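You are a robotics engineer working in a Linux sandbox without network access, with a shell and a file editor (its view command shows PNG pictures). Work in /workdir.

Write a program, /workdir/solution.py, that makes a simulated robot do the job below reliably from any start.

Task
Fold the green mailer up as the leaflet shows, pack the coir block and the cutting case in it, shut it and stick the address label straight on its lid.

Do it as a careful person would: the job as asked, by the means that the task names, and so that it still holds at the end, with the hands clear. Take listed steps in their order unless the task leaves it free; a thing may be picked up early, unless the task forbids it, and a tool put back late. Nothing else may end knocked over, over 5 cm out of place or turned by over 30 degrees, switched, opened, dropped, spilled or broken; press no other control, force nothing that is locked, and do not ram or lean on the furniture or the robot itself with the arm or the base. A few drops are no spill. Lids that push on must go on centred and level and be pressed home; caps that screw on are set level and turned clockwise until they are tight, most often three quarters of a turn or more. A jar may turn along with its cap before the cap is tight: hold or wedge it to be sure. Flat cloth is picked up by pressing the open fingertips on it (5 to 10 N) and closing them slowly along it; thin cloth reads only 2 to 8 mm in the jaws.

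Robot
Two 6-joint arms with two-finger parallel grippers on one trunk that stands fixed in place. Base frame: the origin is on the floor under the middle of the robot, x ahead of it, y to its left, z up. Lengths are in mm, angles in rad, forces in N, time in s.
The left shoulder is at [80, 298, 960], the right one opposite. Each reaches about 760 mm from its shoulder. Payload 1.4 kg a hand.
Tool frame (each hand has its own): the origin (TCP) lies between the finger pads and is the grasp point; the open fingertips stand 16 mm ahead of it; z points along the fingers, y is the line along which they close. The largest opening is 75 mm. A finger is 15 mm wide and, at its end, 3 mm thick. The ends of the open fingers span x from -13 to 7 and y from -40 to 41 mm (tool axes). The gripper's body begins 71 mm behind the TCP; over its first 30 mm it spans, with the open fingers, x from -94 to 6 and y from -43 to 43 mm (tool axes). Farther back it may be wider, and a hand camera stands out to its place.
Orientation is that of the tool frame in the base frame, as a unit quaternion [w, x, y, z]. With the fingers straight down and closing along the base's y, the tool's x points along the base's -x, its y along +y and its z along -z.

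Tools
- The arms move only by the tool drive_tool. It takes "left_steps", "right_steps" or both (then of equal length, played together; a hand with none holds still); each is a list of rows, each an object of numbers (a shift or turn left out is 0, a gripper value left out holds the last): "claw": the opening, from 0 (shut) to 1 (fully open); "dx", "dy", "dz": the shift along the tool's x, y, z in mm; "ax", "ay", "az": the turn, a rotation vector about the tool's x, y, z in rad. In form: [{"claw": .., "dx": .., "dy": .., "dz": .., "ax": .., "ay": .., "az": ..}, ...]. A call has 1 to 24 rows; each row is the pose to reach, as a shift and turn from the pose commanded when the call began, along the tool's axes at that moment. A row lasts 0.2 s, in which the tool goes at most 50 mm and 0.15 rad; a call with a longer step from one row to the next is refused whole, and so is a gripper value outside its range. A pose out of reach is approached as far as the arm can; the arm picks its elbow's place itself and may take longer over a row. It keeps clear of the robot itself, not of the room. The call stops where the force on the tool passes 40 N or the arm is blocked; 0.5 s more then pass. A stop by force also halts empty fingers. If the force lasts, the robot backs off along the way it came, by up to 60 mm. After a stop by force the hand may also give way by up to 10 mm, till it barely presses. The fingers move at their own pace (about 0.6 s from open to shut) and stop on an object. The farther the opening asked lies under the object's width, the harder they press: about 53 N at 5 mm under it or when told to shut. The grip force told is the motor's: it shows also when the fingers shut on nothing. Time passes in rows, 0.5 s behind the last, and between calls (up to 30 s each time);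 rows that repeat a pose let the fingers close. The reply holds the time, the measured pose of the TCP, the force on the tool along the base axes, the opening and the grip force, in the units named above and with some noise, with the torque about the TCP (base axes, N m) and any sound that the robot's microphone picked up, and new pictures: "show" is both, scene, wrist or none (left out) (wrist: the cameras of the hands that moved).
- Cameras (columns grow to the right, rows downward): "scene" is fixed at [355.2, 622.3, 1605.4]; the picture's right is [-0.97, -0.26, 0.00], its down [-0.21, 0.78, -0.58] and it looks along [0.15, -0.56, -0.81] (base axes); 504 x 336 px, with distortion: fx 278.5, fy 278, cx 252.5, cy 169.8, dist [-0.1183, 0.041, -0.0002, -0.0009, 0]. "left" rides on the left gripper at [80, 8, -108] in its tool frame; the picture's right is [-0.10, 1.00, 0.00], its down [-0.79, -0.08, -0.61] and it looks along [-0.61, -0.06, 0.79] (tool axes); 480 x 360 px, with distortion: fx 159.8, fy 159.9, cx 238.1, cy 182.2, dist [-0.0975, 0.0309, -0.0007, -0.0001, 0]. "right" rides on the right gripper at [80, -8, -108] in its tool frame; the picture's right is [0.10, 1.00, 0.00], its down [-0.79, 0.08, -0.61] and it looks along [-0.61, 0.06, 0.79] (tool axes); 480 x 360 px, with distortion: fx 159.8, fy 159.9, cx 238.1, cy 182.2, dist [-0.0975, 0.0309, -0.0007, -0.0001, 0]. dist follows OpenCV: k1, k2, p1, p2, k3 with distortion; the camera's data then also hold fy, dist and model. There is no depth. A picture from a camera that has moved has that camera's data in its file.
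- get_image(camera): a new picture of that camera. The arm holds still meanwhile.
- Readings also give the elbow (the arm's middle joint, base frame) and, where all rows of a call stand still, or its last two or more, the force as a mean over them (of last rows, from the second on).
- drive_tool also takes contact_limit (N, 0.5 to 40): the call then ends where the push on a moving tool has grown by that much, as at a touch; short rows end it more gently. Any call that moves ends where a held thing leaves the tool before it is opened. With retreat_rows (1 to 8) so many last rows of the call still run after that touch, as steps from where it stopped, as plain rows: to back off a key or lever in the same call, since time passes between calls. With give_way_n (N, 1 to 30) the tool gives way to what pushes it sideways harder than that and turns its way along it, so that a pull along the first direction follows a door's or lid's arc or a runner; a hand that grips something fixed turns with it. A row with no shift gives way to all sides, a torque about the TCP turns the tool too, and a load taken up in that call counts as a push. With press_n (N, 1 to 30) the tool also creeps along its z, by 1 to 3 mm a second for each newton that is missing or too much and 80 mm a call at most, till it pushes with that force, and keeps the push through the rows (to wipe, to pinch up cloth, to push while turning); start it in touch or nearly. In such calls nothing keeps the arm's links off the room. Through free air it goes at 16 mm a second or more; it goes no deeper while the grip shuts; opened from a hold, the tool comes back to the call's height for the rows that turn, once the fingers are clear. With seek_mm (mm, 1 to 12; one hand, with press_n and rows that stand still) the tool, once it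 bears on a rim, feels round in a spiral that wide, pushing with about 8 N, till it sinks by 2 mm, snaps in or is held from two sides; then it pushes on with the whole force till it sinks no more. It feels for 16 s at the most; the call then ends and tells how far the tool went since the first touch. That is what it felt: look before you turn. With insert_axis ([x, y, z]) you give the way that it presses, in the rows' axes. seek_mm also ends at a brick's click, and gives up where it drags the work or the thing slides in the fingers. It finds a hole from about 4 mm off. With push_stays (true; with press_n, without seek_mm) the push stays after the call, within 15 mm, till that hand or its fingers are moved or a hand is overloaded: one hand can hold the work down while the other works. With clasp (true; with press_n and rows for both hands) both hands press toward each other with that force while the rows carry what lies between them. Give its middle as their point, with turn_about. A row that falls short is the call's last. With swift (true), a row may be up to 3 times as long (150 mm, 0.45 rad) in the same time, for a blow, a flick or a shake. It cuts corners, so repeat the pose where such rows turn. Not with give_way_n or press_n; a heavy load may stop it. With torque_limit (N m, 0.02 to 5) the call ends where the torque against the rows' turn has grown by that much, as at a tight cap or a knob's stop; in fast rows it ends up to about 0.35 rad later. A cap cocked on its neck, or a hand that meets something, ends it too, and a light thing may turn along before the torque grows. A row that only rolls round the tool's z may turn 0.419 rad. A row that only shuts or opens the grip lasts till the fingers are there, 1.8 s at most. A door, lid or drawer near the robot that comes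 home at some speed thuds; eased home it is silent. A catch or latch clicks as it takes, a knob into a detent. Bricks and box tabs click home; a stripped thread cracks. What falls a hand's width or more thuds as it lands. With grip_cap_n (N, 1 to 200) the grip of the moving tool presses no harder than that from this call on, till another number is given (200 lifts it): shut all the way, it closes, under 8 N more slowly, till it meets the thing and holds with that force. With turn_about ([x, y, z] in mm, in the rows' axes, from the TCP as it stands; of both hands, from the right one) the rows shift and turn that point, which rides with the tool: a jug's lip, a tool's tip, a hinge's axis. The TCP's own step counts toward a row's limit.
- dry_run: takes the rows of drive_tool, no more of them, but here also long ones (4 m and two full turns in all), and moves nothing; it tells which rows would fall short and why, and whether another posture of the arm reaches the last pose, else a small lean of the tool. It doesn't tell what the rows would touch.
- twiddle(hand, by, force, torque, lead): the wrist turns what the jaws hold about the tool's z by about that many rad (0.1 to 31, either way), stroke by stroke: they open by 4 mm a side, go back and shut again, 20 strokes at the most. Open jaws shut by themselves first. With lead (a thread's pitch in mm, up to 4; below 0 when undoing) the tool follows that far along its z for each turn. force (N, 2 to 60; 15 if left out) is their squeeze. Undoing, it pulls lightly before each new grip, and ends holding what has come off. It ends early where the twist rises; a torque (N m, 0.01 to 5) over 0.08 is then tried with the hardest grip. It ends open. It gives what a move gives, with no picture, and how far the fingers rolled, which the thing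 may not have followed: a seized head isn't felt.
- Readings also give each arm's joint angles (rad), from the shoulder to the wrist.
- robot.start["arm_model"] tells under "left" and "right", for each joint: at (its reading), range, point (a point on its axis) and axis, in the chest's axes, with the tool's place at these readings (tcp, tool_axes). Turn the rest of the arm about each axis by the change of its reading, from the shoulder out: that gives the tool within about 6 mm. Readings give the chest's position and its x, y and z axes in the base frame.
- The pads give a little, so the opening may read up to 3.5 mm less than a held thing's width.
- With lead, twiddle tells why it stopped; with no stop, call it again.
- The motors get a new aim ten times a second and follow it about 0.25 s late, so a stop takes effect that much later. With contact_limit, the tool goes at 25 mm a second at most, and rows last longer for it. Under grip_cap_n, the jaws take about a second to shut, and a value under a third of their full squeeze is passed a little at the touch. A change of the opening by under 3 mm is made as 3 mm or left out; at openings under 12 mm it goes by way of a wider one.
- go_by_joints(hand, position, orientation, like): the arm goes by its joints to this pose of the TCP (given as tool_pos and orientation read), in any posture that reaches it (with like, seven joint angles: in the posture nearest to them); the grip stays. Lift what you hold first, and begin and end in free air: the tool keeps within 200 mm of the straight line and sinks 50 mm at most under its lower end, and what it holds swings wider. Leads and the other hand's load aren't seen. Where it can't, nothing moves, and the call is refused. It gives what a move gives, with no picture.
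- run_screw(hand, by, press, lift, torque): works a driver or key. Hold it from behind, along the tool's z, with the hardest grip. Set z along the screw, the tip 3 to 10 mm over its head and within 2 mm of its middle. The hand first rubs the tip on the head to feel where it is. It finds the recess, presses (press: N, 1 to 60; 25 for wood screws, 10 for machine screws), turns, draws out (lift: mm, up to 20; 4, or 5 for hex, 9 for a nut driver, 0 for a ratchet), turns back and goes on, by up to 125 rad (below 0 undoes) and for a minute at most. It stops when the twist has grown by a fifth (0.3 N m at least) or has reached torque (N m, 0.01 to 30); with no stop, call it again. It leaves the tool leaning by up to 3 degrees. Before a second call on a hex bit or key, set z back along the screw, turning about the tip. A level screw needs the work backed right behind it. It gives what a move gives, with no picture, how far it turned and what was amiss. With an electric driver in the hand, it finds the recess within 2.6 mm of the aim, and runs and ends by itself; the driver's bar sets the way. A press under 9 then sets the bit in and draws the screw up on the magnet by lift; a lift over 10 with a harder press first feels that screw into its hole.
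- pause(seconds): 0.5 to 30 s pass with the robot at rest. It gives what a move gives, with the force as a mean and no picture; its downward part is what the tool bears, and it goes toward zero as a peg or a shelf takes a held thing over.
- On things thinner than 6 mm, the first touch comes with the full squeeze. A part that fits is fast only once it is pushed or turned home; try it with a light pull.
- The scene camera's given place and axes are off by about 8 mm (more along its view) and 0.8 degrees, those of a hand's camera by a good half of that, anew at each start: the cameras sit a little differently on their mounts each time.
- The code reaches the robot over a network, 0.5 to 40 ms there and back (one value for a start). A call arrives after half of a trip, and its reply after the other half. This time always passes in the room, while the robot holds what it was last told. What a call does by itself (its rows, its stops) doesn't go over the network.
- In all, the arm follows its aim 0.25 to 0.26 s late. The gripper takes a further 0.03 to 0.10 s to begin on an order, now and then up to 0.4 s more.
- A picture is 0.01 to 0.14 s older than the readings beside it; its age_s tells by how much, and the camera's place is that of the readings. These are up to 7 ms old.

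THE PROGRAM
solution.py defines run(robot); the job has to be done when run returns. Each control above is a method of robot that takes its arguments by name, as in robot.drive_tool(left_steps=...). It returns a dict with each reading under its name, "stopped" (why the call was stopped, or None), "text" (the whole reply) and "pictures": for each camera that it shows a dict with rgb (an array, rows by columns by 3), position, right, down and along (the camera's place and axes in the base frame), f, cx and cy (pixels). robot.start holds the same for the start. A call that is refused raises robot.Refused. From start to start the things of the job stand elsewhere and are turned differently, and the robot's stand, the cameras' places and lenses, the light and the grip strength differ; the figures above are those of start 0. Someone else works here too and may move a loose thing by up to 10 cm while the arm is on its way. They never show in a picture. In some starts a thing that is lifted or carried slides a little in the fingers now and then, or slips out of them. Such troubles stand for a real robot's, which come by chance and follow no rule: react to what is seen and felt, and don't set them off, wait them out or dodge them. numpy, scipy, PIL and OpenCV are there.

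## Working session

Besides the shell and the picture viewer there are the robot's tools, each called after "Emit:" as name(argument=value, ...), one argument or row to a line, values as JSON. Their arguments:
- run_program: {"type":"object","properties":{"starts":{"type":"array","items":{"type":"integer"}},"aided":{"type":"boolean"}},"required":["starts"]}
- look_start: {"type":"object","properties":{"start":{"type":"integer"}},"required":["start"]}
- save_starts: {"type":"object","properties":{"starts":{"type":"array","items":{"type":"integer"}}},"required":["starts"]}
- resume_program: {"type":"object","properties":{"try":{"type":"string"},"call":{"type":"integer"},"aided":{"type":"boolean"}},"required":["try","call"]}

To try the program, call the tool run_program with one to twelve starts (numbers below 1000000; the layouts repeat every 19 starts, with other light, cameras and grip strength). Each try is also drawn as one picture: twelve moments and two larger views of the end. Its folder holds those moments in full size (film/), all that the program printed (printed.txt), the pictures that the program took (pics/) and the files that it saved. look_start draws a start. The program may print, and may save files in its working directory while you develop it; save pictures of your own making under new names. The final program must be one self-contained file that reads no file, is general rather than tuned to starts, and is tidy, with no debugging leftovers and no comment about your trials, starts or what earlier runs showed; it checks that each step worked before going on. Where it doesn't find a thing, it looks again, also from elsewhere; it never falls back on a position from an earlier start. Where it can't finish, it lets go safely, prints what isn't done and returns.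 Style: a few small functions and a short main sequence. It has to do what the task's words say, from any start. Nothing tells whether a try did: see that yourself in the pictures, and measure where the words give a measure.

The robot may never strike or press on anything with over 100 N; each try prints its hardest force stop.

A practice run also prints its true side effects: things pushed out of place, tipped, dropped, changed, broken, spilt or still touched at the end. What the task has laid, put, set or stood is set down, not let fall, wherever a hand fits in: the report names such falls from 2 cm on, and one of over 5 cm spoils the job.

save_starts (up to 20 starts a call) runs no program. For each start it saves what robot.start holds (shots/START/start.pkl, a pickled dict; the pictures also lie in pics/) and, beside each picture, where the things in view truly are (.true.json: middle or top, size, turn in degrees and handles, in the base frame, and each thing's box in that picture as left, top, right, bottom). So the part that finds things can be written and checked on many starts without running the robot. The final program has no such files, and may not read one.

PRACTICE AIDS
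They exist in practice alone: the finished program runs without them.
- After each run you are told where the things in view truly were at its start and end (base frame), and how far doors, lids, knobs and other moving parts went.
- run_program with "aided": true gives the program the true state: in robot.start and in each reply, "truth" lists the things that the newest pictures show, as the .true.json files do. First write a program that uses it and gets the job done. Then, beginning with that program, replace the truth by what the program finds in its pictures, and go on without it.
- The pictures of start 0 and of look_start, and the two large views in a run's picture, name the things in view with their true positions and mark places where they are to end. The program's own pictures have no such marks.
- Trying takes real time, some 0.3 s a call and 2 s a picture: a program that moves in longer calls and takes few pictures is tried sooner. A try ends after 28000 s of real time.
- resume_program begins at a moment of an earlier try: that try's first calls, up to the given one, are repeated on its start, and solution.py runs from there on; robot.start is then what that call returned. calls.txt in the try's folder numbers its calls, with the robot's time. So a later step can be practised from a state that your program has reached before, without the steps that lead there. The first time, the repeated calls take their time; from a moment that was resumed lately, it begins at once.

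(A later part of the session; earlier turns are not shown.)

Emit:
run_program(
  starts=[20,25,26,28,33,21,24,27,29,31],
  aided=true,
)

```text
start 20: the program ran to its end; ended at 862 s after 413 calls; force stops 0; side effects: none; picture: runs/102_start20/film.png
truly, at the start (base frame, mm): green mailer middle [459.0, 185.0, 736.0], turned -107.0 degrees; coir block middle [328.0, 377.0, 743.0], turned 101.0 degrees; green mailer inside top [463.0, 184.0, 738.0], turned -107.0 degrees; cutting case middle [597.0, 492.0, 743.0], turned -92.0 degrees; address label middle [519.0, -181.0, 810.0], turned -115.0 degrees; green mailer right front ear middle [350.0, 98.0, 736.0], turned to -0.0 degrees (shut 90.0, open 0.0); green mailer right inner wall middle [404.0, 3.0, 736.0], turned to -0.0 degrees (shut 90.0, open 0.0); green mailer right wall top middle [413.0, 33.0, 736.0], turned to -0.0 degrees (shut 90.0, open 0.0); green mailer right outer wall middle [423.0, 65.0, 736.0], turned to -0.0 degrees (shut 90.0, open 0.0); green mailer front wall middle [382.0, 208.0, 736.0], turned to 0.0 degrees (shut 90.0, open 0.0); green mailer left front ear middle [417.0, 318.0, 736.0], turned to -0.0 degrees (shut 90.0, open 0.0); green mailer right back ear middle [502.0, 52.0, 736.0], turned to 0.0 degrees (shut 90.0, open 0.0); green mailer left outer wall middle [496.0, 305.0, 736.0], turned to -0.0 degrees (shut 90.0, open 0.0); green mailer left wall top middle [505.0, 336.0, 736.0], turned to -0.0 degrees (shut 90.0, open 0.0); green mailer left inner wall middle [515.0, 367.0, 736.0], turned to -0.0 degrees (shut 90.0, open 0.0); green mailer back wall middle [537.0, 161.0, 736.0], turned to -0.0 degrees (shut 90.0, open 0.0)
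truly, at the end (base frame, mm): green mailer inside top [478.0, -3.0, 738.0], turned -86.0 degrees; address label middle [474.0, -5.0, 795.0], turned -87.0 degrees; label feeder middle [562.0, -201.0, 772.0], turned -115.0 degrees; green mailer left wall top middle [468.0, 90.0, 796.0], turned to 87.4 degrees (shut 90.0, open 0.0); green mailer right wall top middle [480.0, -95.0, 796.0], turned to 87.8 degrees (shut 90.0, open 0.0); green mailer right front ear middle [451.0, -97.0, 765.0], turned to 89.4 degrees (shut 90.0, open 0.0); green mailer left front ear middle [439.0, 88.0, 765.0], turned to 89.4 degrees (shut 90.0, open 0.0); green mailer left outer wall middle [468.0, 93.0, 766.0], turned to 89.5 degrees (shut 90.0, open 0.0); green mailer right outer wall middle [481.0, -99.0, 766.0], turned to 89.5 degrees (shut 90.0, open 0.0); green mailer left inner wall middle [468.0, 86.0, 767.0], turned to 91.9 degrees (shut 90.0, open 0.0); green mailer right inner wall middle [480.0, -92.0, 767.0], turned to 91.4 degrees (shut 90.0, open 0.0); green mailer right lid wing middle [481.0, -87.0, 772.0], turned to 91.1 degrees (shut 90.0, open 0.0)
truly, parts that move: green mailer right front ear turns from 90 (shut) to 0 (open) degrees: -0 at the start, -32.7 to 149.8 on the way, 89.4 at the end; green mailer right inner wall turns from 90 (shut) to 0 (open) degrees: -0 at the start, -0 to 110.2 on the way, 91.4 at the end; green mailer right wall top turns from 90 (shut) to 0 (open) degrees: -0 at the start, -0.1 to 98.8 on the way, 87.8 at the end; green mailer right outer wall turns from 90 (shut) to 0 (open) degrees: -0 at the start, -0.1 to 90.4 on the way, 89.5 at the end; green mailer front wall turns from 90 (shut) to 0 (open) degrees: 0 at the start,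 0 to 149.9 on the way, 89.3 at the end; green mailer left front ear turns from 90 (shut) to 0 (open) degrees: -0 at the start, -32.7 to 155.2 on the way, 89.4 at the end; green mailer right back ear turns from 90 (shut) to 0 (open) degrees: 0 at the start, -1.1 to 156.7 on the way, 89.5 at the end; green mailer left outer wall turns from 90 (shut) to 0 (open) degrees: -0 at the start, -5 to 90.4 on the way, 89.5 at the end

start 25: the program ran to its end; ended at 939 s after 444 calls; force stops 0; side effects: none; picture: runs/102_start25/film.png
truly, at the start (base frame, mm): green mailer middle [459.0, 78.0, 736.0], turned -75.0 degrees; coir block middle [420.0, 384.0, 743.0], turned 107.0 degrees; green mailer inside top [463.0, 79.0, 738.0], turned -75.0 degrees; cutting case middle [588.0, 373.0, 743.0], turned -63.0 degrees; address label middle [423.0, -266.0, 810.0], turned -103.0 degrees; green mailer right front ear middle [412.0, -54.0, 736.0], turned to -0.0 degrees (shut 90.0, open 0.0); green mailer left inner wall middle [409.0, 261.0, 736.0], turned to -0.0 degrees (shut 90.0, open 0.0); green mailer left wall top middle [417.0, 231.0, 736.0], turned to -0.0 degrees (shut 90.0, open 0.0); green mailer left front ear middle [352.0, 168.0, 736.0], turned to -0.0 degrees (shut 90.0, open 0.0); green mailer left outer wall middle [426.0, 199.0, 736.0], turned to -0.0 degrees (shut 90.0, open 0.0); green mailer front wall middle [381.0, 57.0, 736.0], turned to 0.0 degrees (shut 90.0, open 0.0); green mailer right outer wall middle [492.0, -43.0, 736.0], turned to -0.0 degrees (shut 90.0, open 0.0); green mailer right wall top middle [501.0, -75.0, 736.0], turned to -0.0 degrees (shut 90.0, open 0.0); green mailer right inner wall middle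 [509.0, -106.0, 736.0], turned to -0.0 degrees (shut 90.0, open 0.0); label feeder middle [470.0, -277.0, 772.0], turned -103.0 degrees; green mailer left back ear middle [505.0, 210.0, 736.0], turned to 0.0 degrees (shut 90.0, open 0.0)
truly, at the end (base frame, mm): green mailer inside top [487.0, -37.0, 738.0], turned -90.0 degrees; address label middle [423.0, -266.0, 810.0], turned -103.0 degrees; label feeder middle [470.0, -277.0, 772.0], turned -103.0 degrees; green mailer right wall top middle [483.0, -130.0, 796.0], turned to 88.8 degrees (shut 90.0, open 0.0); green mailer right front ear middle [454.0, -130.0, 765.0], turned to 89.4 degrees (shut 90.0, open 0.0); green mailer right outer wall middle [483.0, -133.0, 766.0], turned to 89.5 degrees (shut 90.0, open 0.0); green mailer right inner wall middle [483.0, -126.0, 767.0], turned to 90.5 degrees (shut 90.0, open 0.0); green mailer right lid wing middle [484.0, -121.0, 772.0], turned to 91.8 degrees (shut 90.0, open 0.0); green mailer left wall top middle [483.0, 56.0, 796.0], turned to 86.3 degrees (shut 90.0, open 0.0); green mailer left outer wall middle [483.0, 59.0, 766.0], turned to 89.5 degrees (shut 90.0, open 0.0); green mailer front wall middle [431.0, -37.0, 766.0], turned to 89.2 degrees (shut 90.0, open 0.0); green mailer left inner wall middle [483.0, 52.0, 767.0], turned to 93.0 degrees (shut 90.0, open 0.0); green mailer tuck flap middle [434.0, -37.0, 765.0], turned to 88.2 degrees (shut 90.0, open 0.0); green mailer lid middle [483.0, -37.0, 793.0], turned to 91.4 degrees (shut 90.0, open 0.0)
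truly, parts that move: green mailer right front ear turns from 90 (shut) to 0 (open) degrees: -0 at the start, -30.7 to 150.6 on the way, 89.4 at the end; green mailer left inner wall turns from 90 (shut) to 0 (open) degrees: -0 at the start, -3.7 to 110.4 on the way, 93 at the end; green mailer left wall top turns from 90 (shut) to 0 (open) degrees: -0 at the start, -3.8 to 99.2 on the way, 86.3 at the end; green mailer left front ear turns from 90 (shut) to 0 (open) degrees: -0 at the start, -30.7 to 154.5 on the way, 89.4 at the end; green mailer left outer wall turns from 90 (shut) to 0 (open) degrees: -0 at the start, -4.8 to 90.4 on the way, 89.5 at the end; green mailer front wall turns from 90 (shut) to 0 (open) degrees: 0 at the start, 0 to 149.4 on the way, 89.2 at the end; green mailer right outer wall turns from 90 (shut) to 0 (open) degrees: -0 at the start, -0.9 to 90.4 on the way, 89.5 at the end; green mailer right wall top turns from 90 (shut) to 0 (open) degrees: -0 at the start, -0 to 98.7 on the way, 88.8 at the end
stick_label: the label was not seen over the lid
stick_label: the label was not seen over the lid
stick_label: the label was not seen over the lid
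stick_label: the label was not seen over the lid
stick_label: the label was not seen over the lid
GAVE UP stick_label

start 26: the program ran to its end; ended at 915 s after 439 calls; force stops 0; side effects: none; picture: runs/102_start26/film.png
truly, at the start (base frame, mm): green mailer middle [480.0, 72.0, 736.0], turned -80.0 degrees; coir block middle [536.0, 462.0, 743.0], turned 24.0 degrees; green mailer inside top [484.0, 72.0, 738.0], turned -80.0 degrees; cutting case middle [569.0, 329.0, 743.0], turned 177.0 degrees; address label middle [472.0, -315.0, 810.0], turned -74.0 degrees; green mailer left front ear middle [382.0, 171.0, 736.0], turned to -0.0 degrees (shut 90.0, open 0.0); green mailer left wall top middle [453.0, 228.0, 736.0], turned to -0.0 degrees (shut 90.0, open 0.0); green mailer left inner wall middle [448.0, 259.0, 736.0], turned to -0.0 degrees (shut 90.0, open 0.0); green mailer right front ear middle [421.0, -55.0, 736.0], turned to -0.0 degrees (shut 90.0, open 0.0); green mailer left outer wall middle [459.0, 195.0, 736.0], turned to -0.0 degrees (shut 90.0, open 0.0); green mailer front wall middle [401.0, 58.0, 736.0], turned to -0.0 degrees (shut 90.0, open 0.0); green mailer right outer wall middle [502.0, -52.0, 736.0], turned to -0.0 degrees (shut 90.0, open 0.0); green mailer left back ear middle [539.0, 198.0, 736.0], turned to 0.0 degrees (shut 90.0, open 0.0); green mailer right wall top middle [507.0, -84.0, 736.0], turned to -0.0 degrees (shut 90.0, open 0.0); green mailer right inner wall middle [513.0, -116.0, 736.0], turned to -0.0 degrees (shut 90.0, open 0.0); green mailer back wall middle [560.0, 85.0, 736.0], turned to -0.0 degrees (shut 90.0, open 0.0)
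truly, at the end (base frame, mm): green mailer inside top [486.0, -20.0, 738.0], turned -89.0 degrees; address label middle [480.0, -20.0, 795.0], turned -86.0 degrees; label feeder middle [519.0, -302.0, 772.0], turned -74.0 degrees; green mailer right wall top middle [484.0, -113.0, 796.0], turned to 88.5 degrees (shut 90.0, open 0.0); green mailer right outer wall middle [484.0, -116.0, 766.0], turned to 89.5 degrees (shut 90.0, open 0.0); green mailer right inner wall middle [484.0, -109.0, 767.0], turned to 90.8 degrees (shut 90.0, open 0.0); green mailer right lid wing middle [485.0, -104.0, 772.0], turned to 93.4 degrees (shut 90.0, open 0.0); green mailer left wall top middle [479.0, 72.0, 796.0], turned to 82.0 degrees (shut 90.0, open 0.0); green mailer left front ear middle [450.0, 71.0, 765.0], turned to 89.4 degrees (shut 90.0, open 0.0); green mailer left outer wall middle [479.0, 76.0, 766.0], turned to 89.6 degrees (shut 90.0, open 0.0); green mailer left inner wall middle [480.0, 68.0, 768.0], turned to 97.2 degrees (shut 90.0, open 0.0); green mailer left lid wing middle [481.0, 59.0, 772.0], turned to 103.3 degrees (shut 90.0, open 0.0); green mailer front wall middle [430.0, -22.0, 766.0], turned to 89.3 degrees (shut 90.0, open 0.0)
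truly, parts that move: green mailer left front ear turns from 90 (shut) to 0 (open) degrees: -0 at the start, -30.5 to 155 on the way, 89.4 at the end; green mailer left wall top turns from 90 (shut) to 0 (open) degrees: -0 at the start, -4.7 to 99.3 on the way, 82 at the end; green mailer left inner wall turns from 90 (shut) to 0 (open) degrees: -0 at the start, -3.2 to 111.1 on the way, 97.2 at the end; green mailer right front ear turns from 90 (shut) to 0 (open) degrees: -0 at the start, -30.5 to 153.6 on the way, 89.4 at the end; green mailer left outer wall turns from 90 (shut) to 0 (open) degrees: -0 at the start, -4.7 to 90.4 on the way, 89.6 at the end; green mailer front wall turns from 90 (shut) to 0 (open) degrees: -0 at the start, -0 to 149.4 on the way, 89.3 at the end; green mailer right outer wall turns from 90 (shut) to 0 (open) degrees: -0 at the start, -0.1 to 90.4 on the way, 89.5 at the end; green mailer left back ear turns from 90 (shut) to 0 (open) degrees: 0 at the start, -6.1 to 156.4 on the way, 89.5 at the end
shut_lid: the flap did not go in

start 28: the program ran to its end; ended at 880 s after 427 calls; force stops 0; side effects: none; picture: runs/102_start28/film.png
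truly, at the start (base frame, mm): green mailer middle [451.0, -16.0, 736.0], turned -31.0 degrees; coir block middle [349.0, 460.0, 743.0], turned 127.0 degrees; green mailer inside top [453.0, -13.0, 738.0], turned -31.0 degrees; cutting case middle [415.0, 337.0, 743.0], turned 20.0 degrees; address label middle [329.0, -313.0, 810.0], turned -102.0 degrees; green mailer left front ear middle [311.0, -25.0, 736.0], turned to -0.0 degrees (shut 90.0, open 0.0); green mailer left outer wall middle [344.0, 49.0, 736.0], turned to -0.0 degrees (shut 90.0, open 0.0); green mailer left wall top middle [315.0, 66.0, 736.0], turned to -0.0 degrees (shut 90.0, open 0.0); green mailer front wall middle [409.0, -85.0, 736.0], turned to 0.0 degrees (shut 90.0, open 0.0); green mailer left inner wall middle [288.0, 82.0, 736.0], turned to -0.0 degrees (shut 90.0, open 0.0); green mailer left back ear middle [394.0, 111.0, 736.0], turned to 0.0 degrees (shut 90.0, open 0.0); green mailer left lid wing middle [443.0, 176.0, 736.0], turned to 0.0 degrees (shut 90.0, open 0.0); green mailer back wall middle [493.0, 53.0, 736.0], turned to -0.0 degrees (shut 90.0, open 0.0); green mailer right front ear middle [508.0, -144.0, 736.0], turned to -0.0 degrees (shut 90.0, open 0.0); label feeder middle [376.0, -323.0, 772.0], turned -102.0 degrees; green mailer right outer wall middle [558.0, -81.0, 736.0], turned to -0.0 degrees (shut 90.0, open 0.0)
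truly, at the end (base frame, mm): green mailer middle [497.0, 130.0, 736.0], turned -46.0 degrees; cutting case middle [520.0, 138.0, 763.0], turned 135.0 degrees; address label middle [329.0, -313.0, 810.0], turned -102.0 degrees; label feeder middle [376.0, -323.0, 772.0], turned -102.0 degrees; green mailer left lid wing middle [449.0, 194.0, 831.0], turned to 103.2 degrees (shut 90.0, open 0.0); green mailer left wall top middle [432.0, 196.0, 796.0], turned to 84.8 degrees (shut 90.0, open 0.0); green mailer left outer wall middle [430.0, 199.0, 766.0], turned to 89.5 degrees (shut 90.0, open 0.0); green mailer left inner wall middle [435.0, 194.0, 767.0], turned to 94.4 degrees (shut 90.0, open 0.0); green mailer tuck flap middle [487.0, 121.0, 901.0], turned to 22.1 degrees (shut 90.0, open 0.0); green mailer lid middle [518.0, 150.0, 840.0], turned to 27.1 degrees (shut 90.0, open 0.0); green mailer back wall middle [534.0, 166.0, 766.0], turned to 90.0 degrees (shut 90.0, open 0.0); green mailer front wall middle [460.0, 94.0, 766.0], turned to 89.5 degrees (shut 90.0, open 0.0); green mailer right lid wing middle [563.0, 77.0, 830.0], turned to 90.1 degrees (shut 90.0, open 0.0); green mailer right wall top middle [562.0, 64.0, 796.0], turned to 84.1 degrees (shut 90.0, open 0.0)
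truly, parts that move: green mailer left front ear turns from 90 (shut) to 0 (open) degrees: -0 at the start, -28.7 to 156.1 on the way, 89.4 at the end; green mailer left outer wall turns from 90 (shut) to 0 (open) degrees: -0 at the start, -4.7 to 90.4 on the way, 89.5 at the end; green mailer left wall top turns from 90 (shut) to 0 (open) degrees: -0 at the start, -3.9 to 99.2 on the way, 84.8 at the end; green mailer front wall turns from 90 (shut) to 0 (open) degrees: 0 at the start, 0 to 148.9 on the way, 89.5 at the end; green mailer left inner wall turns from 90 (shut) to 0 (open) degrees: -0 at the start, -3.7 to 111.1 on the way, 94.4 at the end; green mailer left back ear turns from 90 (shut) to 0 (open) degrees: 0 at the start, -6.1 to 158 on the way, 89.4 at the end; green mailer left lid wing turns from 90 (shut) to 0 (open) degrees: 0 at the start, 0 to 172 on the way, 103.2 at the end; green mailer back wall turns from 90 (shut) to 0 (open) degrees: -0 at the start, -0 to 138.8 on the way, 90 at the end
shut_lid: the flap did not bend
shut_lid: the mailer was not seen
shut_lid: the right arm cannot reach [613.  64. 864.]
shut_lid: the right arm cannot reach [610.  63. 864.]
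shut_lid: the right arm cannot reach [613.  47. 855.]
GAVE UP shut_lid

start 33: the program ran to its end; ended at 916 s after 452 calls; force stops 0; side effects: none; picture: runs/102_start33/film.png
truly, at the start (base frame, mm): green mailer middle [436.0, -30.0, 736.0], turned -145.0 degrees; coir block middle [404.0, 190.0, 743.0], turned 94.0 degrees; green mailer inside top [439.0, -33.0, 738.0], turned -145.0 degrees; cutting case middle [535.0, 277.0, 743.0], turned 58.0 degrees; address label middle [434.0, -366.0, 810.0], turned -96.0 degrees; green mailer front wall middle [390.0, 36.0, 736.0], turned to 0.0 degrees (shut 90.0, open 0.0); green mailer right wall top middle [307.0, -121.0, 736.0], turned to -0.0 degrees (shut 90.0, open 0.0); green mailer right outer wall middle [334.0, -102.0, 736.0], turned to -0.0 degrees (shut 90.0, open 0.0); green mailer right inner wall middle [281.0, -140.0, 736.0], turned to -0.0 degrees (shut 90.0, open 0.0); green mailer right front ear middle [296.0, -31.0, 736.0], turned to -0.0 degrees (shut 90.0, open 0.0); green mailer right back ear middle [388.0, -161.0, 736.0], turned to 0.0 degrees (shut 90.0, open 0.0); green mailer left front ear middle [484.0, 101.0, 736.0], turned to -0.0 degrees (shut 90.0, open 0.0); green mailer right lid wing middle [442.0, -222.0, 736.0], turned to 0.0 degrees (shut 90.0, open 0.0); green mailer back wall middle [483.0, -96.0, 736.0], turned to -0.0 degrees (shut 90.0, open 0.0); green mailer left outer wall middle [539.0, 42.0, 736.0], turned to -0.0 degrees (shut 90.0, open 0.0); green mailer lid middle [529.0, -161.0, 736.0], turned to -0.0 degrees (shut 90.0, open 0.0)
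truly, at the end (base frame, mm): green mailer inside top [484.0, 2.0, 738.0], turned -86.0 degrees; address label middle [479.0, -1.0, 795.0], turned -84.0 degrees; label feeder middle [481.0, -371.0, 772.0], turned -96.0 degrees; green mailer left wall top middle [474.0, 95.0, 796.0], turned to 85.3 degrees (shut 90.0, open 0.0); green mailer right wall top middle [486.0, -91.0, 796.0], turned to 87.5 degrees (shut 90.0, open 0.0); green mailer left outer wall middle [474.0, 98.0, 766.0], turned to 89.5 degrees (shut 90.0, open 0.0); green mailer right front ear middle [457.0, -92.0, 765.0], turned to 89.4 degrees (shut 90.0, open 0.0); green mailer left inner wall middle [474.0, 91.0, 767.0], turned to 94.0 degrees (shut 90.0, open 0.0); green mailer right outer wall middle [486.0, -94.0, 766.0], turned to 89.5 degrees (shut 90.0, open 0.0); green mailer right inner wall middle [486.0, -87.0, 767.0], turned to 91.7 degrees (shut 90.0, open 0.0); green mailer right lid wing middle [487.0, -81.0, 772.0], turned to 92.2 degrees (shut 90.0, open 0.0)
truly, parts that move: green mailer front wall turns from 90 (shut) to 0 (open) degrees: 0 at the start, -0.2 to 149.1 on the way, 89.3 at the end; green mailer right wall top turns from 90 (shut) to 0 (open) degrees: -0 at the start, -0 to 98.2 on the way, 87.5 at the end; green mailer right outer wall turns from 90 (shut) to 0 (open) degrees: -0 at the start, -0 to 90.4 on the way, 89.5 at the end; green mailer right inner wall turns from 90 (shut) to 0 (open) degrees: -0 at the start, -0 to 110.3 on the way, 91.7 at the end; green mailer right front ear turns from 90 (shut) to 0 (open) degrees: -0 at the start, -29.6 to 153.9 on the way, 89.4 at the end; green mailer right back ear turns from 90 (shut) to 0 (open) degrees: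 0 at the start, -1.1 to 156.1 on the way, 89.5 at the end; green mailer left front ear turns from 90 (shut) to 0 (open) degrees: -0 at the start, -29.6 to 154.7 on the way, 89.4 at the end; green mailer right lid wing turns from 90 (shut) to 0 (open) degrees: 0 at the start, 0 to 157.2 on the way, 92.2 at the end
crease_walls: a pose was out of reach

start 21: the program ran to its end; ended at 876 s after 416 calls; force stops 0; side effects: none; picture: runs/102_start21/film.png
truly, at the start (base frame, mm): green mailer middle [387.0, 83.0, 736.0], turned -36.0 degrees; coir block middle [473.0, 383.0, 743.0], turned -163.0 degrees; green mailer inside top [390.0, 87.0, 738.0], turned -36.0 degrees; cutting case middle [344.0, 350.0, 743.0], turned -178.0 degrees; address label middle [283.0, -281.0, 810.0], turned -100.0 degrees; green mailer left back ear middle [340.0, 215.0, 736.0], turned to 0.0 degrees (shut 90.0, open 0.0); label feeder middle [330.0, -289.0, 772.0], turned -100.0 degrees; green mailer left wall top middle [258.0, 176.0, 736.0], turned to -0.0 degrees (shut 90.0, open 0.0); green mailer left outer wall middle [285.0, 157.0, 736.0], turned to -0.0 degrees (shut 90.0, open 0.0); green mailer left lid wing middle [395.0, 276.0, 736.0], turned to 0.0 degrees (shut 90.0, open 0.0); green mailer left inner wall middle [233.0, 194.0, 736.0], turned to -0.0 degrees (shut 90.0, open 0.0); green mailer back wall middle [434.0, 149.0, 736.0], turned to -0.0 degrees (shut 90.0, open 0.0); green mailer left front ear middle [247.0, 86.0, 736.0], turned to -0.0 degrees (shut 90.0, open 0.0); green mailer lid middle [481.0, 214.0, 736.0], turned to -0.0 degrees (shut 90.0, open 0.0); green mailer tuck flap middle [525.0, 275.0, 736.0], turned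 to -0.0 degrees (shut 90.0, open 0.0); green mailer front wall middle [340.0, 18.0, 736.0], turned to 0.0 degrees (shut 90.0, open 0.0)
truly, at the end (base frame, mm): green mailer inside top [475.0, -5.0, 738.0], turned -86.0 degrees; address label middle [283.0, -279.0, 810.0], turned -101.0 degrees; label feeder middle [330.0, -288.0, 772.0], turned -101.0 degrees; green mailer left wall top middle [464.0, 88.0, 796.0], turned to 87.1 degrees (shut 90.0, open 0.0); green mailer right wall top middle [478.0, -97.0, 795.0], turned to 91.5 degrees (shut 90.0, open 0.0); green mailer left front ear middle [435.0, 85.0, 765.0], turned to 89.4 degrees (shut 90.0, open 0.0); green mailer left outer wall middle [464.0, 91.0, 766.0], turned to 89.5 degrees (shut 90.0, open 0.0); green mailer right outer wall middle [478.0, -101.0, 766.0], turned to 89.5 degrees (shut 90.0, open 0.0); green mailer left inner wall middle [464.0, 84.0, 767.0], turned to 92.2 degrees (shut 90.0, open 0.0); green mailer right inner wall middle [478.0, -94.0, 767.0], turned to 87.8 degrees (shut 90.0, open 0.0)
truly, parts that move: green mailer left back ear turns from 90 (shut) to 0 (open) degrees: 0 at the start, -6.1 to 158.3 on the way, 89.5 at the end; green mailer left wall top turns from 90 (shut) to 0 (open) degrees: -0 at the start, -2.6 to 99.4 on the way, 87.1 at the end; green mailer left outer wall turns from 90 (shut) to 0 (open) degrees: -0 at the start, -6.2 to 90.4 on the way, 89.5 at the end; green mailer left lid wing turns from 90 (shut) to 0 (open) degrees: 0 at the start, 0 to 172 on the way, 103.3 at the end; green mailer left inner wall turns from 90 (shut) to 0 (open) degrees: -0 at the start, -0.8 to 109.4 on the way, 92.2 at the end; green mailer back wall turns from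 90 (shut) to 0 (open) degrees: -0 at the start, -0.1 to 138.7 on the way, 91.2 at the end; green mailer left front ear turns from 90 (shut) to 0 (open) degrees: -0 at the start, -31.3 to 154.4 on the way, 89.4 at the end; green mailer lid turns from 90 (shut) to 0 (open) degrees: -0 at the start, -14.7 to 91.4 on the way, 91.4 at the end
stick_label: the label was not seen over the lid
stick_label: the label was not seen over the lid
stick_label: the label was not seen over the lid
stick_label: the label was not seen over the lid
stick_label: the label was not seen over the lid
GAVE UP stick_label

start 24: the program ran to its end; ended at 831 s after 397 calls; force stops 0; side effects: none; picture: runs/102_start24/film.png
truly, at the start (base frame, mm): green mailer middle [384.0, 103.0, 736.0], turned -84.0 degrees; coir block middle [635.0, 342.0, 743.0], turned -144.0 degrees; green mailer inside top [388.0, 103.0, 738.0], turned -84.0 degrees; cutting case middle [537.0, 347.0, 743.0], turned 96.0 degrees; address label middle [350.0, -298.0, 810.0], turned -76.0 degrees; green mailer right front ear middle [317.0, -20.0, 736.0], turned to -0.0 degrees (shut 90.0, open 0.0); green mailer right outer wall middle [398.0, -22.0, 736.0], turned to -0.0 degrees (shut 90.0, open 0.0); green mailer right wall top middle [401.0, -54.0, 736.0], turned to -0.0 degrees (shut 90.0, open 0.0); green mailer right inner wall middle [405.0, -86.0, 736.0], turned to -0.0 degrees (shut 90.0, open 0.0); green mailer front wall middle [304.0, 94.0, 736.0], turned to 0.0 degrees (shut 90.0, open 0.0); green mailer right back ear middle [476.0, -3.0, 736.0], turned to 0.0 degrees (shut 90.0, open 0.0); label feeder middle [397.0, -287.0, 772.0], turned -76.0 degrees;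 green mailer back wall middle [465.0, 112.0, 736.0], turned to -0.0 degrees (shut 90.0, open 0.0); green mailer left front ear middle [293.0, 209.0, 736.0], turned to -0.0 degrees (shut 90.0, open 0.0); green mailer right lid wing middle [555.0, 15.0, 736.0], turned to 0.0 degrees (shut 90.0, open 0.0); green mailer left outer wall middle [371.0, 228.0, 736.0], turned to -0.0 degrees (shut 90.0, open 0.0)
truly, at the end (base frame, mm): green mailer inside top [478.0, -8.0, 738.0], turned -85.0 degrees; address label middle [474.0, -12.0, 795.0], turned -83.0 degrees; label feeder middle [397.0, -287.0, 772.0], turned -76.0 degrees; green mailer left wall top middle [466.0, 84.0, 796.0], turned to 86.6 degrees (shut 90.0, open 0.0); green mailer right wall top middle [483.0, -101.0, 796.0], turned to 87.7 degrees (shut 90.0, open 0.0); green mailer right front ear middle [454.0, -104.0, 765.0], turned to 89.4 degrees (shut 90.0, open 0.0); green mailer left outer wall middle [466.0, 87.0, 766.0], turned to 89.5 degrees (shut 90.0, open 0.0); green mailer right outer wall middle [483.0, -104.0, 766.0], turned to 89.5 degrees (shut 90.0, open 0.0); green mailer left inner wall middle [466.0, 80.0, 767.0], turned to 92.7 degrees (shut 90.0, open 0.0); green mailer right inner wall middle [483.0, -97.0, 767.0], turned to 91.6 degrees (shut 90.0, open 0.0); green mailer right lid wing middle [483.0, -92.0, 772.0], turned to 91.1 degrees (shut 90.0, open 0.0)
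truly, parts that move: green mailer right front ear turns from 90 (shut) to 0 (open) degrees: -0 at the start, -30 to 153.3 on the way, 89.4 at the end; green mailer right outer wall turns from 90 (shut) to 0 (open) degrees: -0 at the start, -0 to 90.4 on the way, 89.5 at the end; green mailer right wall top turns from 90 (shut) to 0 (open) degrees: -0 at the start, -0 to 98.8 on the way, 87.7 at the end; green mailer right inner wall turns from 90 (shut) to 0 (open) degrees: -0 at the start, -0 to 110.9 on the way, 91.6 at the end; green mailer front wall turns from 90 (shut) to 0 (open) degrees: 0 at the start, 0 to 149.2 on the way, 89.3 at the end; green mailer right back ear turns from 90 (shut) to 0 (open) degrees: 0 at the start, -1.2 to 160.8 on the way, 89.4 at the end; green mailer back wall turns from 90 (shut) to 0 (open) degrees: -0 at the start, -0 to 139 on the way, 91.2 at the end; green mailer left front ear turns from 90 (shut) to 0 (open) degrees: -0 at the start, -30 to 155.5 on the way, 89.4 at the end

start 27: the program ran to its end; ended at 855 s after 416 calls; force stops 0; side effects: none; picture: runs/102_start27/film.png
truly, at the start (base frame, mm): green mailer middle [422.0, 158.0, 736.0], turned -81.0 degrees; coir block middle [365.0, 491.0, 743.0], turned 52.0 degrees; green mailer inside top [426.0, 158.0, 738.0], turned -81.0 degrees; cutting case middle [599.0, 391.0, 743.0], turned 122.0 degrees; address label middle [529.0, -189.0, 810.0], turned -125.0 degrees; green mailer left front ear middle [325.0, 259.0, 736.0], turned to -0.0 degrees (shut 90.0, open 0.0); green mailer left wall top middle [397.0, 314.0, 736.0], turned to -0.0 degrees (shut 90.0, open 0.0); green mailer right front ear middle [361.0, 32.0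, 736.0], turned to -0.0 degrees (shut 90.0, open 0.0); green mailer left inner wall middle [392.0, 346.0, 736.0], turned to -0.0 degrees (shut 90.0, open 0.0); green mailer left outer wall middle [402.0, 282.0, 736.0], turned to -0.0 degrees (shut 90.0, open 0.0); green mailer front wall middle [342.0, 145.0, 736.0], turned to 0.0 degrees (shut 90.0, open 0.0); green mailer right wall top middle [447.0, 1.0, 736.0], turned to -0.0 degrees (shut 90.0, open 0.0); green mailer right inner wall middle [452.0, -30.0, 736.0], turned to -0.0 degrees (shut 90.0, open 0.0); green mailer right outer wall middle [441.0, 34.0, 736.0], turned to -0.0 degrees (shut 90.0, open 0.0); green mailer left back ear middle [482.0, 284.0, 736.0], turned to 0.0 degrees (shut 90.0, open 0.0); green mailer back wall middle [502.0, 170.0, 736.0], turned to -0.0 degrees (shut 90.0, open 0.0)
truly, at the end (base frame, mm): green mailer inside top [483.0, -11.0, 738.0], turned -87.0 degrees; address label middle [479.0, -12.0, 795.0], turned -85.0 degrees; label feeder middle [569.0, -217.0, 772.0], turned -125.0 degrees; green mailer right wall top middle [484.0, -103.0, 796.0], turned to 87.6 degrees (shut 90.0, open 0.0); green mailer left wall top middle [473.0, 82.0, 796.0], turned to 87.0 degrees (shut 90.0, open 0.0); green mailer right outer wall middle [485.0, -107.0, 766.0], turned to 89.5 degrees (shut 90.0, open 0.0); green mailer left front ear middle [444.0, 80.0, 765.0], turned to 89.4 degrees (shut 90.0, open 0.0); green mailer right inner wall middle [484.0, -100.0, 767.0], turned to 91.7 degrees (shut 90.0, open 0.0); green mailer left outer wall middle [473.0, 85.0, 766.0], turned to 89.5 degrees (shut 90.0, open 0.0); green mailer right lid wing middle [485.0, -94.0, 772.0],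 turned to 92.3 degrees (shut 90.0, open 0.0); green mailer left inner wall middle [473.0, 78.0, 767.0], turned to 92.3 degrees (shut 90.0, open 0.0)
truly, parts that move: green mailer left front ear turns from 90 (shut) to 0 (open) degrees: -0 at the start, -31.7 to 154.6 on the way, 89.4 at the end; green mailer left wall top turns from 90 (shut) to 0 (open) degrees: -0 at the start, -5.2 to 99 on the way, 87 at the end; green mailer right front ear turns from 90 (shut) to 0 (open) degrees: -0 at the start, -31.7 to 153.7 on the way, 89.4 at the end; green mailer left inner wall turns from 90 (shut) to 0 (open) degrees: -0 at the start, -3.6 to 110.4 on the way, 92.3 at the end; green mailer left outer wall turns from 90 (shut) to 0 (open) degrees: -0 at the start, -5.4 to 90.4 on the way, 89.5 at the end; green mailer front wall turns from 90 (shut) to 0 (open) degrees: 0 at the start, 0 to 149.5 on the way, 89.3 at the end; green mailer right wall top turns from 90 (shut) to 0 (open) degrees: -0 at the start, -0 to 90.1 on the way, 87.6 at the end; green mailer right inner wall turns from 90 (shut) to 0 (open) degrees: -0 at the start, -0 to 110.5 on the way, 91.7 at the end
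fold_left_side: the fingertips are not under the left side panel

start 29: the program ran to its end; ended at 890 s after 438 calls; force stops 1, the hardest at 40 N; side effects: none; picture: runs/102_start29/film.png
truly, at the start (base frame, mm): green mailer middle [379.0, 11.0, 736.0], turned -122.0 degrees; coir block middle [319.0, 303.0, 743.0], turned 48.0 degrees; green mailer inside top [382.0, 9.0, 738.0], turned -122.0 degrees; cutting case middle [476.0, 376.0, 743.0], turned 69.0 degrees; address label middle [463.0, -340.0, 810.0], turned -95.0 degrees; green mailer left front ear middle [371.0, 151.0, 736.0], turned to -0.0 degrees (shut 90.0, open 0.0); green mailer right outer wall middle [313.0, -95.0, 736.0], turned to -0.0 degrees (shut 90.0, open 0.0); green mailer right wall top middle [296.0, -123.0, 736.0], turned to -0.0 degrees (shut 90.0, open 0.0); green mailer right inner wall middle [279.0, -151.0, 736.0], turned to 0.0 degrees (shut 90.0, open 0.0); green mailer right back ear middle [386.0, -128.0, 736.0], turned to 0.0 degrees (shut 90.0, open 0.0); green mailer right front ear middle [251.0, -45.0, 736.0], turned to -0.0 degrees (shut 90.0, open 0.0); green mailer left wall top middle [462.0, 146.0, 736.0], turned to -0.0 degrees (shut 90.0, open 0.0); green mailer left outer wall middle [445.0, 118.0, 736.0], turned to -0.0 degrees (shut 90.0, open 0.0); green mailer left inner wall middle [479.0, 173.0, 736.0], turned to -0.0 degrees (shut 90.0, open 0.0); green mailer front wall middle [310.0, 54.0, 736.0], turned to 0.0 degrees (shut 90.0, open 0.0); green mailer back wall middle [448.0, -31.0, 736.0], turned to -0.0 degrees (shut 90.0, open 0.0)
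truly, at the end (base frame, mm): green mailer inside top [485.0, -27.0, 738.0], turned -89.0 degrees; address label middle [481.0, -30.0, 795.0], turned -90.0 degrees; label feeder middle [511.0, -344.0, 772.0], turned -95.0 degrees; green mailer right wall top middle [483.0, -120.0, 796.0], turned to 85.3 degrees (shut 90.0, open 0.0); green mailer right front ear middle [454.0, -121.0, 765.0], turned to 89.4 degrees (shut 90.0, open 0.0); green mailer right outer wall middle [484.0, -123.0, 766.0], turned to 89.5 degrees (shut 90.0, open 0.0); green mailer right inner wall middle [483.0, -116.0, 767.0], turned to 94.0 degrees (shut 90.0, open 0.0); green mailer right lid wing middle [484.0, -111.0, 772.0], turned to 92.8 degrees (shut 90.0, open 0.0); green mailer left wall top middle [479.0, 65.0, 795.0], turned to 91.0 degrees (shut 90.0, open 0.0); green mailer left front ear middle [450.0, 64.0, 765.0], turned to 89.4 degrees (shut 90.0, open 0.0); green mailer left outer wall middle [479.0, 69.0, 766.0], turned to 89.5 degrees (shut 90.0, open 0.0); green mailer left inner wall middle [480.0, 61.0, 767.0], turned to 88.3 degrees (shut 90.0, open 0.0); green mailer front wall middle [430.0, -29.0, 766.0], turned to 89.3 degrees (shut 90.0, open 0.0); green mailer tuck flap middle [433.0, -29.0, 765.0], turned to 88.1 degrees (shut 90.0, open 0.0); green mailer lid middle [482.0, -27.0, 793.0], turned to 91.5 degrees (shut 90.0, open 0.0)
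truly, parts that move: green mailer left front ear turns from 90 (shut) to 0 (open) degrees: -0 at the start, -28.6 to 156.3 on the way, 89.4 at the end; green mailer right outer wall turns from 90 (shut) to 0 (open) degrees: -0 at the start, -1.2 to 90.4 on the way, 89.5 at the end; green mailer right wall top turns from 90 (shut) to 0 (open) degrees: -0 at the start, -0.2 to 98.5 on the way, 85.3 at the end; green mailer right inner wall turns from 90 (shut) to 0 (open) degrees: 0 at the start, 0 to 111.1 on the way, 94 at the end; green mailer right back ear turns from 90 (shut) to 0 (open) degrees: 0 at the start, -1.1 to 156.8 on the way, 89.5 at the end; green mailer right front ear turns from 90 (shut) to 0 (open) degrees: -0 at the start, -28.6 to 154.2 on the way, 89.4 at the end; green mailer left wall top turns from 90 (shut) to 0 (open) degrees: -0 at the start, -1.8 to 99.3 on the way, 91 at the end; green mailer left outer wall turns from 90 (shut) to 0 (open) degrees: -0 at the start, -6 to 90.4 on the way, 89.5 at the end
fold_left_side: the fingertips are not under the left side panel

start 31: the program ran to its end; ended at 909 s after 443 calls; force stops 0; side effects: none; picture: runs/102_start31/film.png
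truly, at the start (base frame, mm): green mailer middle [511.0, 2.0, 736.0], turned 100.0 degrees; coir block middle [403.0, 390.0, 743.0], turned -118.0 degrees; green mailer inside top [507.0, 1.0, 738.0], turned 100.0 degrees; cutting case middle [617.0, 352.0, 743.0], turned 128.0 degrees; address label middle [502.0, -316.0, 810.0], turned -115.0 degrees; label feeder middle [546.0, -336.0, 772.0], turned -115.0 degrees; green mailer left lid wing middle [371.0, -131.0, 736.0], turned to 0.0 degrees (shut 90.0, open 0.0); green mailer left back ear middle [453.0, -125.0, 736.0], turned to 0.0 degrees (shut 90.0, open 0.0); green mailer left inner wall middle [544.0, -186.0, 736.0], turned to -0.0 degrees (shut 90.0, open 0.0)
truly, at the end (base frame, mm): green mailer inside top [475.0, -13.0, 738.0], turned -84.0 degrees; address label middle [471.0, -14.0, 795.0], turned -83.0 degrees; label feeder middle [546.0, -336.0, 772.0], turned -115.0 degrees; green mailer left wall top middle [462.0, 79.0, 796.0], turned to 89.3 degrees (shut 90.0, open 0.0); green mailer right wall top middle [480.0, -105.0, 796.0], turned to 86.1 degrees (shut 90.0, open 0.0); green mailer left front ear middle [433.0, 76.0, 765.0], turned to 89.4 degrees (shut 90.0, open 0.0); green mailer left outer wall middle [461.0, 82.0, 766.0], turned to 89.5 degrees (shut 90.0, open 0.0); green mailer right outer wall middle [481.0, -109.0, 766.0], turned to 89.5 degrees (shut 90.0, open 0.0); green mailer right inner wall middle [480.0, -102.0, 767.0], turned to 93.1 degrees (shut 90.0, open 0.0); green mailer left inner wall middle [462.0, 75.0, 767.0], turned to 90.0 degrees (shut 90.0, open 0.0); green mailer right lid wing middle [481.0, -97.0, 772.0], turned to 91.7 degrees (shut 90.0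, open 0.0)
truly, parts that move: green mailer left lid wing turns from 90 (shut) to 0 (open) degrees: 0 at the start, 0 to 172 on the way, 103.3 at the end; green mailer left back ear turns from 90 (shut) to 0 (open) degrees: 0 at the start, -5.8 to 156.6 on the way, 89.5 at the end; green mailer left inner wall turns from 90 (shut) to 0 (open) degrees: -0 at the start, -3.9 to 110.4 on the way, 90 at the end; green mailer right inner wall turns from 90 (shut) to 0 (open) degrees: -0 at the start, -0 to 110.5 on the way, 93.1 at the end; green mailer right wall top turns from 90 (shut) to 0 (open) degrees: -0 at the start, -0.1 to 98.5 on the way, 86.1 at the end; green mailer right back ear turns from 90 (shut) to 0 (open) degrees: 0 at the start, -1.2 to 155.1 on the way, 89.5 at the end; green mailer right outer wall turns from 90 (shut) to 0 (open) degrees: -0 at the start, -0.8 to 90.4 on the way, 89.5 at the end; green mailer right lid wing turns from 90 (shut) to 0 (open) degrees: 0 at the start, 0 to 156.5 on the way, 91.7 at the end
clear_table: the cutting case could not be made out
```

```bash
cd /workdir && cat src/8q_label.py | sed -n 1,135p; for s in 25 21; do echo == $s; sed -n '/===== stick_label/,$p' runs/102_start$s/log.txt | cut -c1-170 | head -42; done
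```

```text
# ---------------------------------------------------------------- the label

LID_TOP = 61


@dataclass
class LabelHold:
    """How the right hand takes the label: at its left (1) or right (-1) free corner, and how it is turned."""
    corner: int
    heading: float
    roll: float
    pitch: float
    flip: float                                              # the label's turn on the lid

    @property
    def place(self):
        return Pose(LID_TOP * Z, turn(Z, self.flip))

    def way(self, pitch, z=0, **more):
        return Way(vec(-25, 42 * self.corner, z), turn(Z, self.heading) @ aim(pitch - 90, 0, self.roll), **more)

    def laying(self, z=5, **more):
        return self.way(13 + abs(self.heading) / 8, z, **more)

    def hanging(self, z):
        """The label's pose while it hangs from the fingers, which are at a height."""
        way = self.laying(0)
        R = turn(unit(np.cross(way.p, Z)), 10) @ turn(np.cross(Z, way.R[:, 2]) / norm(way.R[:2, 2]), 13 + abs(self.heading) / 8)
        return Pose(way.p + z * Z - R @ way.p, R)

    def peeling(self, outer=0):
        """The grip, and waypoints that lift the label off from there, its short edge first."""
        grip = self.way(self.pitch, gap=15 + self.pitch / 3)
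        grip.p += outer * vec(-0.4, self.corner, 0)
        lifts = ((1, 0, 5, 8), (2, 1, 10, 18), (4, 2, 16, 28), (6, 4, 24, 26), (10, 6, 36, 15), (12, 12, 52, 0), (8, 16, 70, 0))
        return grip, [Way(grip.p + vec(u, -self.corner * v, z + self.pitch / 6),
                          grip.R @ turn(Z, roll * self.corner * cos(self.heading))) for u, v, z, roll in lifts]


def plan_label(rig, label):
    """The hold with which the right arm best reaches both the feeder and the lid."""
    right, box = rig.right, cKDTree(card_points(rig.right.frame, rig.angles))

    def merit(hold):
        grip, lifts = hold.peeling()
        spare = [ease(rig, right, way, label) for way in (grip, behind(grip, 35), lifts[2], lifts[-1])]
        lids = [right.frame @ hold.place @ Pose(NIL, turn(Z, skew)) for skew in (-8, 8)]
        spare += [ease(rig, right, way, *lids) for way in (hold.laying(), behind(hold.laying(), 20))]
        spare += [clearance(right.spheres(right.joints(label(way.p), label.R @ way.R), 20), box).min() / 2 + 4
                  for way in (grip, lifts[2])]
        return 2 * min(*spare, 6) - abs(hold.heading + 5 * hold.corner) / 30 - hold.pitch / 6 - hold.flip / 180

    options = product((-1, 1), range(-15, 91, 15), (-90, 90), (15, 22, 30, 38, 45), (0, 180))
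    return max((LabelHold(corner, -corner * skew, *rest) for corner, skew, *rest in options), key=merit)


def peel(rig, label, grip, lifts):
    """Pinch the label and lift it; if it clings to the feeder, let it go again."""
    right = rig.right
    rig.go(right, behind(grip, 30), grip, frame=label, step=10)
    rig.go(right, Way(gap=0), Way(), grip_cap_n=200)
    rig.go(right, *lifts[:5], Way(), Way(), frame=label, step=4)
    if right.lag[2] < -15:
        rig.go(right, lifts[1], replace(grip, gap=0), grip, Way(), behind(grip, 35), frame=label, step=6)
        return False
    rig.go(right, *lifts[5:], frame=label, step=6)
    return True


def take_label(rig):
    """Peel the label off its feeder by a corner."""
    right, label = rig.right, find_thing(rig, 'label')
    over = ROOM.inverse(label.p) + 30 * unit((label.p - shoulder(right.side)) * vec(1, 1, 0)) + 90 * Z
    rig.travel(right, Way(over, outstretched(right, label.p), gap=20), ROOM)
    label, score = search_thing(rig.view(right), 'label', label, 40, 30)
    if score < 0.45:
        raise Trouble('the label could not be made out')
    rig.feeder = feeder_points(label)
    rig.label_hold = plan_label(rig, label)
    tries = [rig.label_hold.peeling(outer) for outer in (0, 4, 7)]
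    rig.travel(right, behind(tries[0][0], 35), label)
    rig.settle(right)
    for grip, lifts in tries:
        if peel(rig, label, grip, lifts):
            right.holds, right.grasped = 'label', 0
            return
    raise Trouble('the label did not come off the feeder')


def label_offset(view, expected):
    """How the label lies in its own plane, relative to where it is expected."""
    view.pose = ROOM @ expected.inverse @ view.pose
    pose, score = search_thing(view, 'label on green', ROOM, 24, 35)
    if score < 0.45:
        raise Trouble('the label was not seen over the lid')
    return ROOM.inverse @ pose


OVER_LID = Way(vec(75, -8, 140), aim(-25, 25, 60), gap=0)


def lay_label(rig, hold):
    """Set the label straight over the lid and lower it; return the frame in which the hand then is."""
    left, right = rig.arms
    frame = levelled(right.frame) @ hold.place
    rig.travel(right, hold.laying(80), frame)
    rig.travel(left, OVER_LID)
    for _ in range(2):
        rig.go(right, hold.laying(72), hold.laying(64), frame=frame, step=6)
        offset = label_offset(rig.look(left), frame @ hold.hanging(64))
        frame = levelled(left.frame) @ hold.place @ offset.inverse
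    with suppress(Trouble):                                  # from here on the label sticks
        rig.go(right, hold.laying(64), hold.laying(8), frame=frame, step=6)
        offset = label_offset(rig.look(left), frame @ Pose(2 * Z, np.eye(3)))
        better = levelled(left.frame) @ hold.place @ offset.inverse
        if norm((better.p - frame.p)[:2]) > 8 or abs(wrap(better.yaw - frame.yaw)) > 2.5:
            frame = better
            rig.go(right, hold.laying(8), frame=frame, step=6)
            rig.look(left)
    return frame


def dab(point, force=6):
    return [Way(vec(*point, 20)), *touch_down(vec(*point, 1))[1:], Way(push=-force * Z), Way(push=-force * Z)]


def leave_label(rig, hold, frame):
    """Open the right fingers and draw them out from under the label's corner, backwards if the arm can."""
    right, way = rig.right, hold.laying(7, gap=8)
    right.holds = None
    with suppress(Trouble):
        rig.go(right, way, Way(), frame=frame)
    exits = [unit(share * hold.corner * Y - way.R[:, 2]) for share in (0, 1, 4)]
    out = max(exits, key=lambda out: min(ease(rig, right, Way(way.p + 30 * out, way.R), frame), 2))
    for shift in (15 * out, 28 * out, 45 * out + 20 * Z):
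== 25
===== stick_label call 359 1071s
361 THING label [ 423. -270.] -13 0.76 err [ 0.  -3.6] 0.4
363 THING label [ 426. -268.] -12 0.71 err [ 3.  -1.6] 1.4
   LabelHold(corner=1, heading=-15, roll=90, pitch=15, flip=0)
367 peel r [ -77 -186   75] d [ 2 -1  2] 
368 peel r [ -77 -186   75] d [3 0 2] 
369 peel r [ -68 -194  114] d [3 2 2] 
370 peel r [ -72 -203  148] d [0 1 0] 
374 lay_label r [-23  43 123] d [0 1 1] 
375 LOOK lay_label l 0.87/91 [487 -35   5] 0.6 tilt [-0.3 -0.2] err [3.5 2. ] 0.6 front:90/89 back:90/91 lid:91/91 flap:88/88 Lfear:90/89 Lbear:90/90 Louter:90/90 Ltop:90
375 THING label on green [-37.  37.] -34 0.27
TROUBLE the label was not seen over the lid stick_label:1950 lay_label:1914 label_offset:2151 label_offset:1899
376 withdraw l [ 73  -7 135] d [-2 -2 -2] 
377 withdraw l [ 44  21 192] d [ 1  2 -2] 
378 withdraw l [ 44  21 242] d [ 1  2 -3] 
379 withdraw r [-89  60 142] d [-2 -3 -7] 
380 withdraw r [-89  60 192] d [ 0  1 -1] 
389 lay_label r [-23  43 123] d [-1  1  2] 
390 LOOK lay_label l 0.85/90 [486 -36   5] 0.6 tilt [-0.5 -0.2] err [2.9 1.4] 0.6 front:90/89 back:90/91 lid:91/91 flap:88/88 Lfear:90/89 Lbear:90/90 Louter:90/90 Ltop:90
390 THING label on green [-37.  37.] -32 0.26
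TROUBLE the label was not seen over the lid stick_label:1950 lay_label:1914 label_offset:2151 label_offset:1899
391 withdraw l [ 76  -8 140] d [-2 -2  0] 
392 withdraw l [ 47  21 197] d [ 0  2 -2] 
393 withdraw l [ 47  21 247] d [ 0  2 -2] 
394 withdraw r [-89  60 142] d [-1 -3 -9] 
395 withdraw r [-89  60 192] d [ 0  1 -1] 
404 lay_label r [-23  43 123] d [0 2 2] 
405 LOOK lay_label l 0.86/91 [486 -35   5] 0.6 tilt [-0.3 -0.2] err [3.2 2.2] 0.6 front:90/89 back:90/91 lid:91/91 flap:88/88 Lfear:90/89 Lbear:90/90 Louter:90/90 Ltop:90
405 THING label on green [-37.  37.] -33 0.27
TROUBLE the label was not seen over the lid stick_label:1950 lay_label:1914 label_offset:2151 label_offset:1899
406 withdraw l [ 75  -9 140] d [ 0 -2  0] 
407 withdraw l [ 46  20 197] d [ 1  2 -3] 
408 withdraw l [ 46  20 247] d [ 1  2 -2] 
409 withdraw r [-89  60 142] d [ -1  -3 -10] 
410 withdraw r [-89  60 192] d [ 1  1 -2] 
419 lay_label r [-23  43 123] d [0 2 2] 
420 LOOK lay_label l 0.88/92 [486 -35   5] 0.6 tilt [-0.4 -0.2] err [2.8 1.7] 0.6 front:90/89 back:90/91 lid:91/91 flap:88/88 Lfear:90/89 Lbear:90/90 Louter:90/90 Ltop:90
420 THING label on green [-37.  37.] -31 0.26
TROUBLE the label was not seen over the lid stick_label:1950 lay_label:1914 label_offset:2151 label_offset:1899
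421 withdraw l [ 75  -8 140] d [ 1 -1  0] 
422 withdraw l [ 47  21 197] d [ 1  1 -3] 
423 withdraw l [ 47  21 247] d [ 1  2 -2] 
== 21
===== stick_label call 343 1031s
345 THING label [ 281. -286.] -10 0.82 err [-2.4 -5. ] 0.0
347 THING label [ 282. -280.] -10 0.73 err [-1.4  1.4] 0.2
   LabelHold(corner=-1, heading=90, roll=-90, pitch=45, flip=0)
350 peel r [-247 -293   79] d [ 3 -2 -1] 
351 !! stopped in row 3 (right hand): the held thing left the tool; the commanded pose is now the measured one left_tool_pos [325.7, 397.4, 983.1] left_contact_force [-0.
352 peel r [-247 -293   79] d [ 2 -3  1] 
353 peel r [-235 -289  122] d [ 4 -2  0] 
354 peel r [-234 -278  156] d [ 4 -3  1] 
360 lay_label r [-23 -41 124] d [-1  1  0] 
   searched 0.59 59 -> 0.59 60
361 LOOK lay_label l 0.59/60 [473  -3   4] 4.6 tilt [0.2 0.2] err [1.7 2.1] 0.6 front:90/89 back:90/91 lid:91/91 flap:88/88 Lfear:90/? Lbear:90/? Louter:90/? Ltop:90/87 L
361 THING label on green [-37. -37.] 33 0.33
TROUBLE the label was not seen over the lid stick_label:1950 lay_label:1914 label_offset:2151 label_offset:1899
362 withdraw l [ 72  -6 136] d [-2 -3 -2] 
363 withdraw l [ 43  23 193] d [ 1  1 -1] 
364 withdraw l [ 43  23 243] d [ 1  1 -2] 
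365 withdraw r [ -23 -104  153] d [-1 -1 -2] 
366 withdraw r [ -23 -104  203] d [ 0 -3 -1] 
372 lay_label r [-23 -41 124] d [-2  2  0] 
   searched 0.6 59 -> 0.69 85
373 LOOK lay_label l 0.69/85 [473  -3   4] 4.7 tilt [0.2 0.1] err [2.4 1.9] 0.7 front:90/89 back:90/91 lid:91/91 flap:88/88 Lfear:90/? Lbear:90/? Louter:90/? Ltop:90/87 L
373 THING label on green [-35. -34.] 29 0.35
TROUBLE the label was not seen over the lid stick_label:1950 lay_label:1914 label_offset:2151 label_offset:1899
374 withdraw l [ 75  -8 140] d [-1 -3  1] 
375 withdraw l [ 46  21 197] d [ 0  1 -1] 
376 withdraw l [ 46  21 247] d [ 0  2 -1] 
377 withdraw r [ -23 -104  153] d [-2 -2 -2] 
378 withdraw r [ -23 -104  203] d [ 0 -2 -3] 
384 lay_label r [-23 -41 124] d [-2  1 -1] 
   searched 0.68 85 -> 0.68 85
385 LOOK lay_label l 0.68/85 [473  -3   5] 4.6 tilt [-0.5 -0.1] err [2.1 1.6] 0.6 front:90/89 back:90/91 lid:91/91 flap:88/88 Lfear:90/? Lbear:90/? Louter:90/? Ltop:90/87
385 THING label on green [-35. -35.] 30 0.35
TROUBLE the label was not seen over the lid stick_label:1950 lay_label:1914 label_offset:2151 label_offset:1899
386 withdraw l [ 76  -9 139] d [0 0 2] 
387 withdraw l [ 47  19 196] d [ 1  1 -1] 
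388 withdraw l [ 47  19 246] d [ 1  3 -2] 
389 withdraw r [ -23 -104  153] d [-1 -2 -3] 
390 withdraw r [ -23 -104  203] d [-1 -3 -2] 
396 lay_label r [-23 -41 124] d [-2  2 -3] 
   searched 0.69 85 -> 0.69 85
397 LOOK lay_label l 0.69/85 [473  -3   5] 4.5 tilt [-0.5 -0.1] err [1.6 1.6] 0.5 front:90/89 back:90/91 lid:91/91 flap:88/88 Lfear:90/? Lbear:90/? Louter:90/? Ltop:90/87
```

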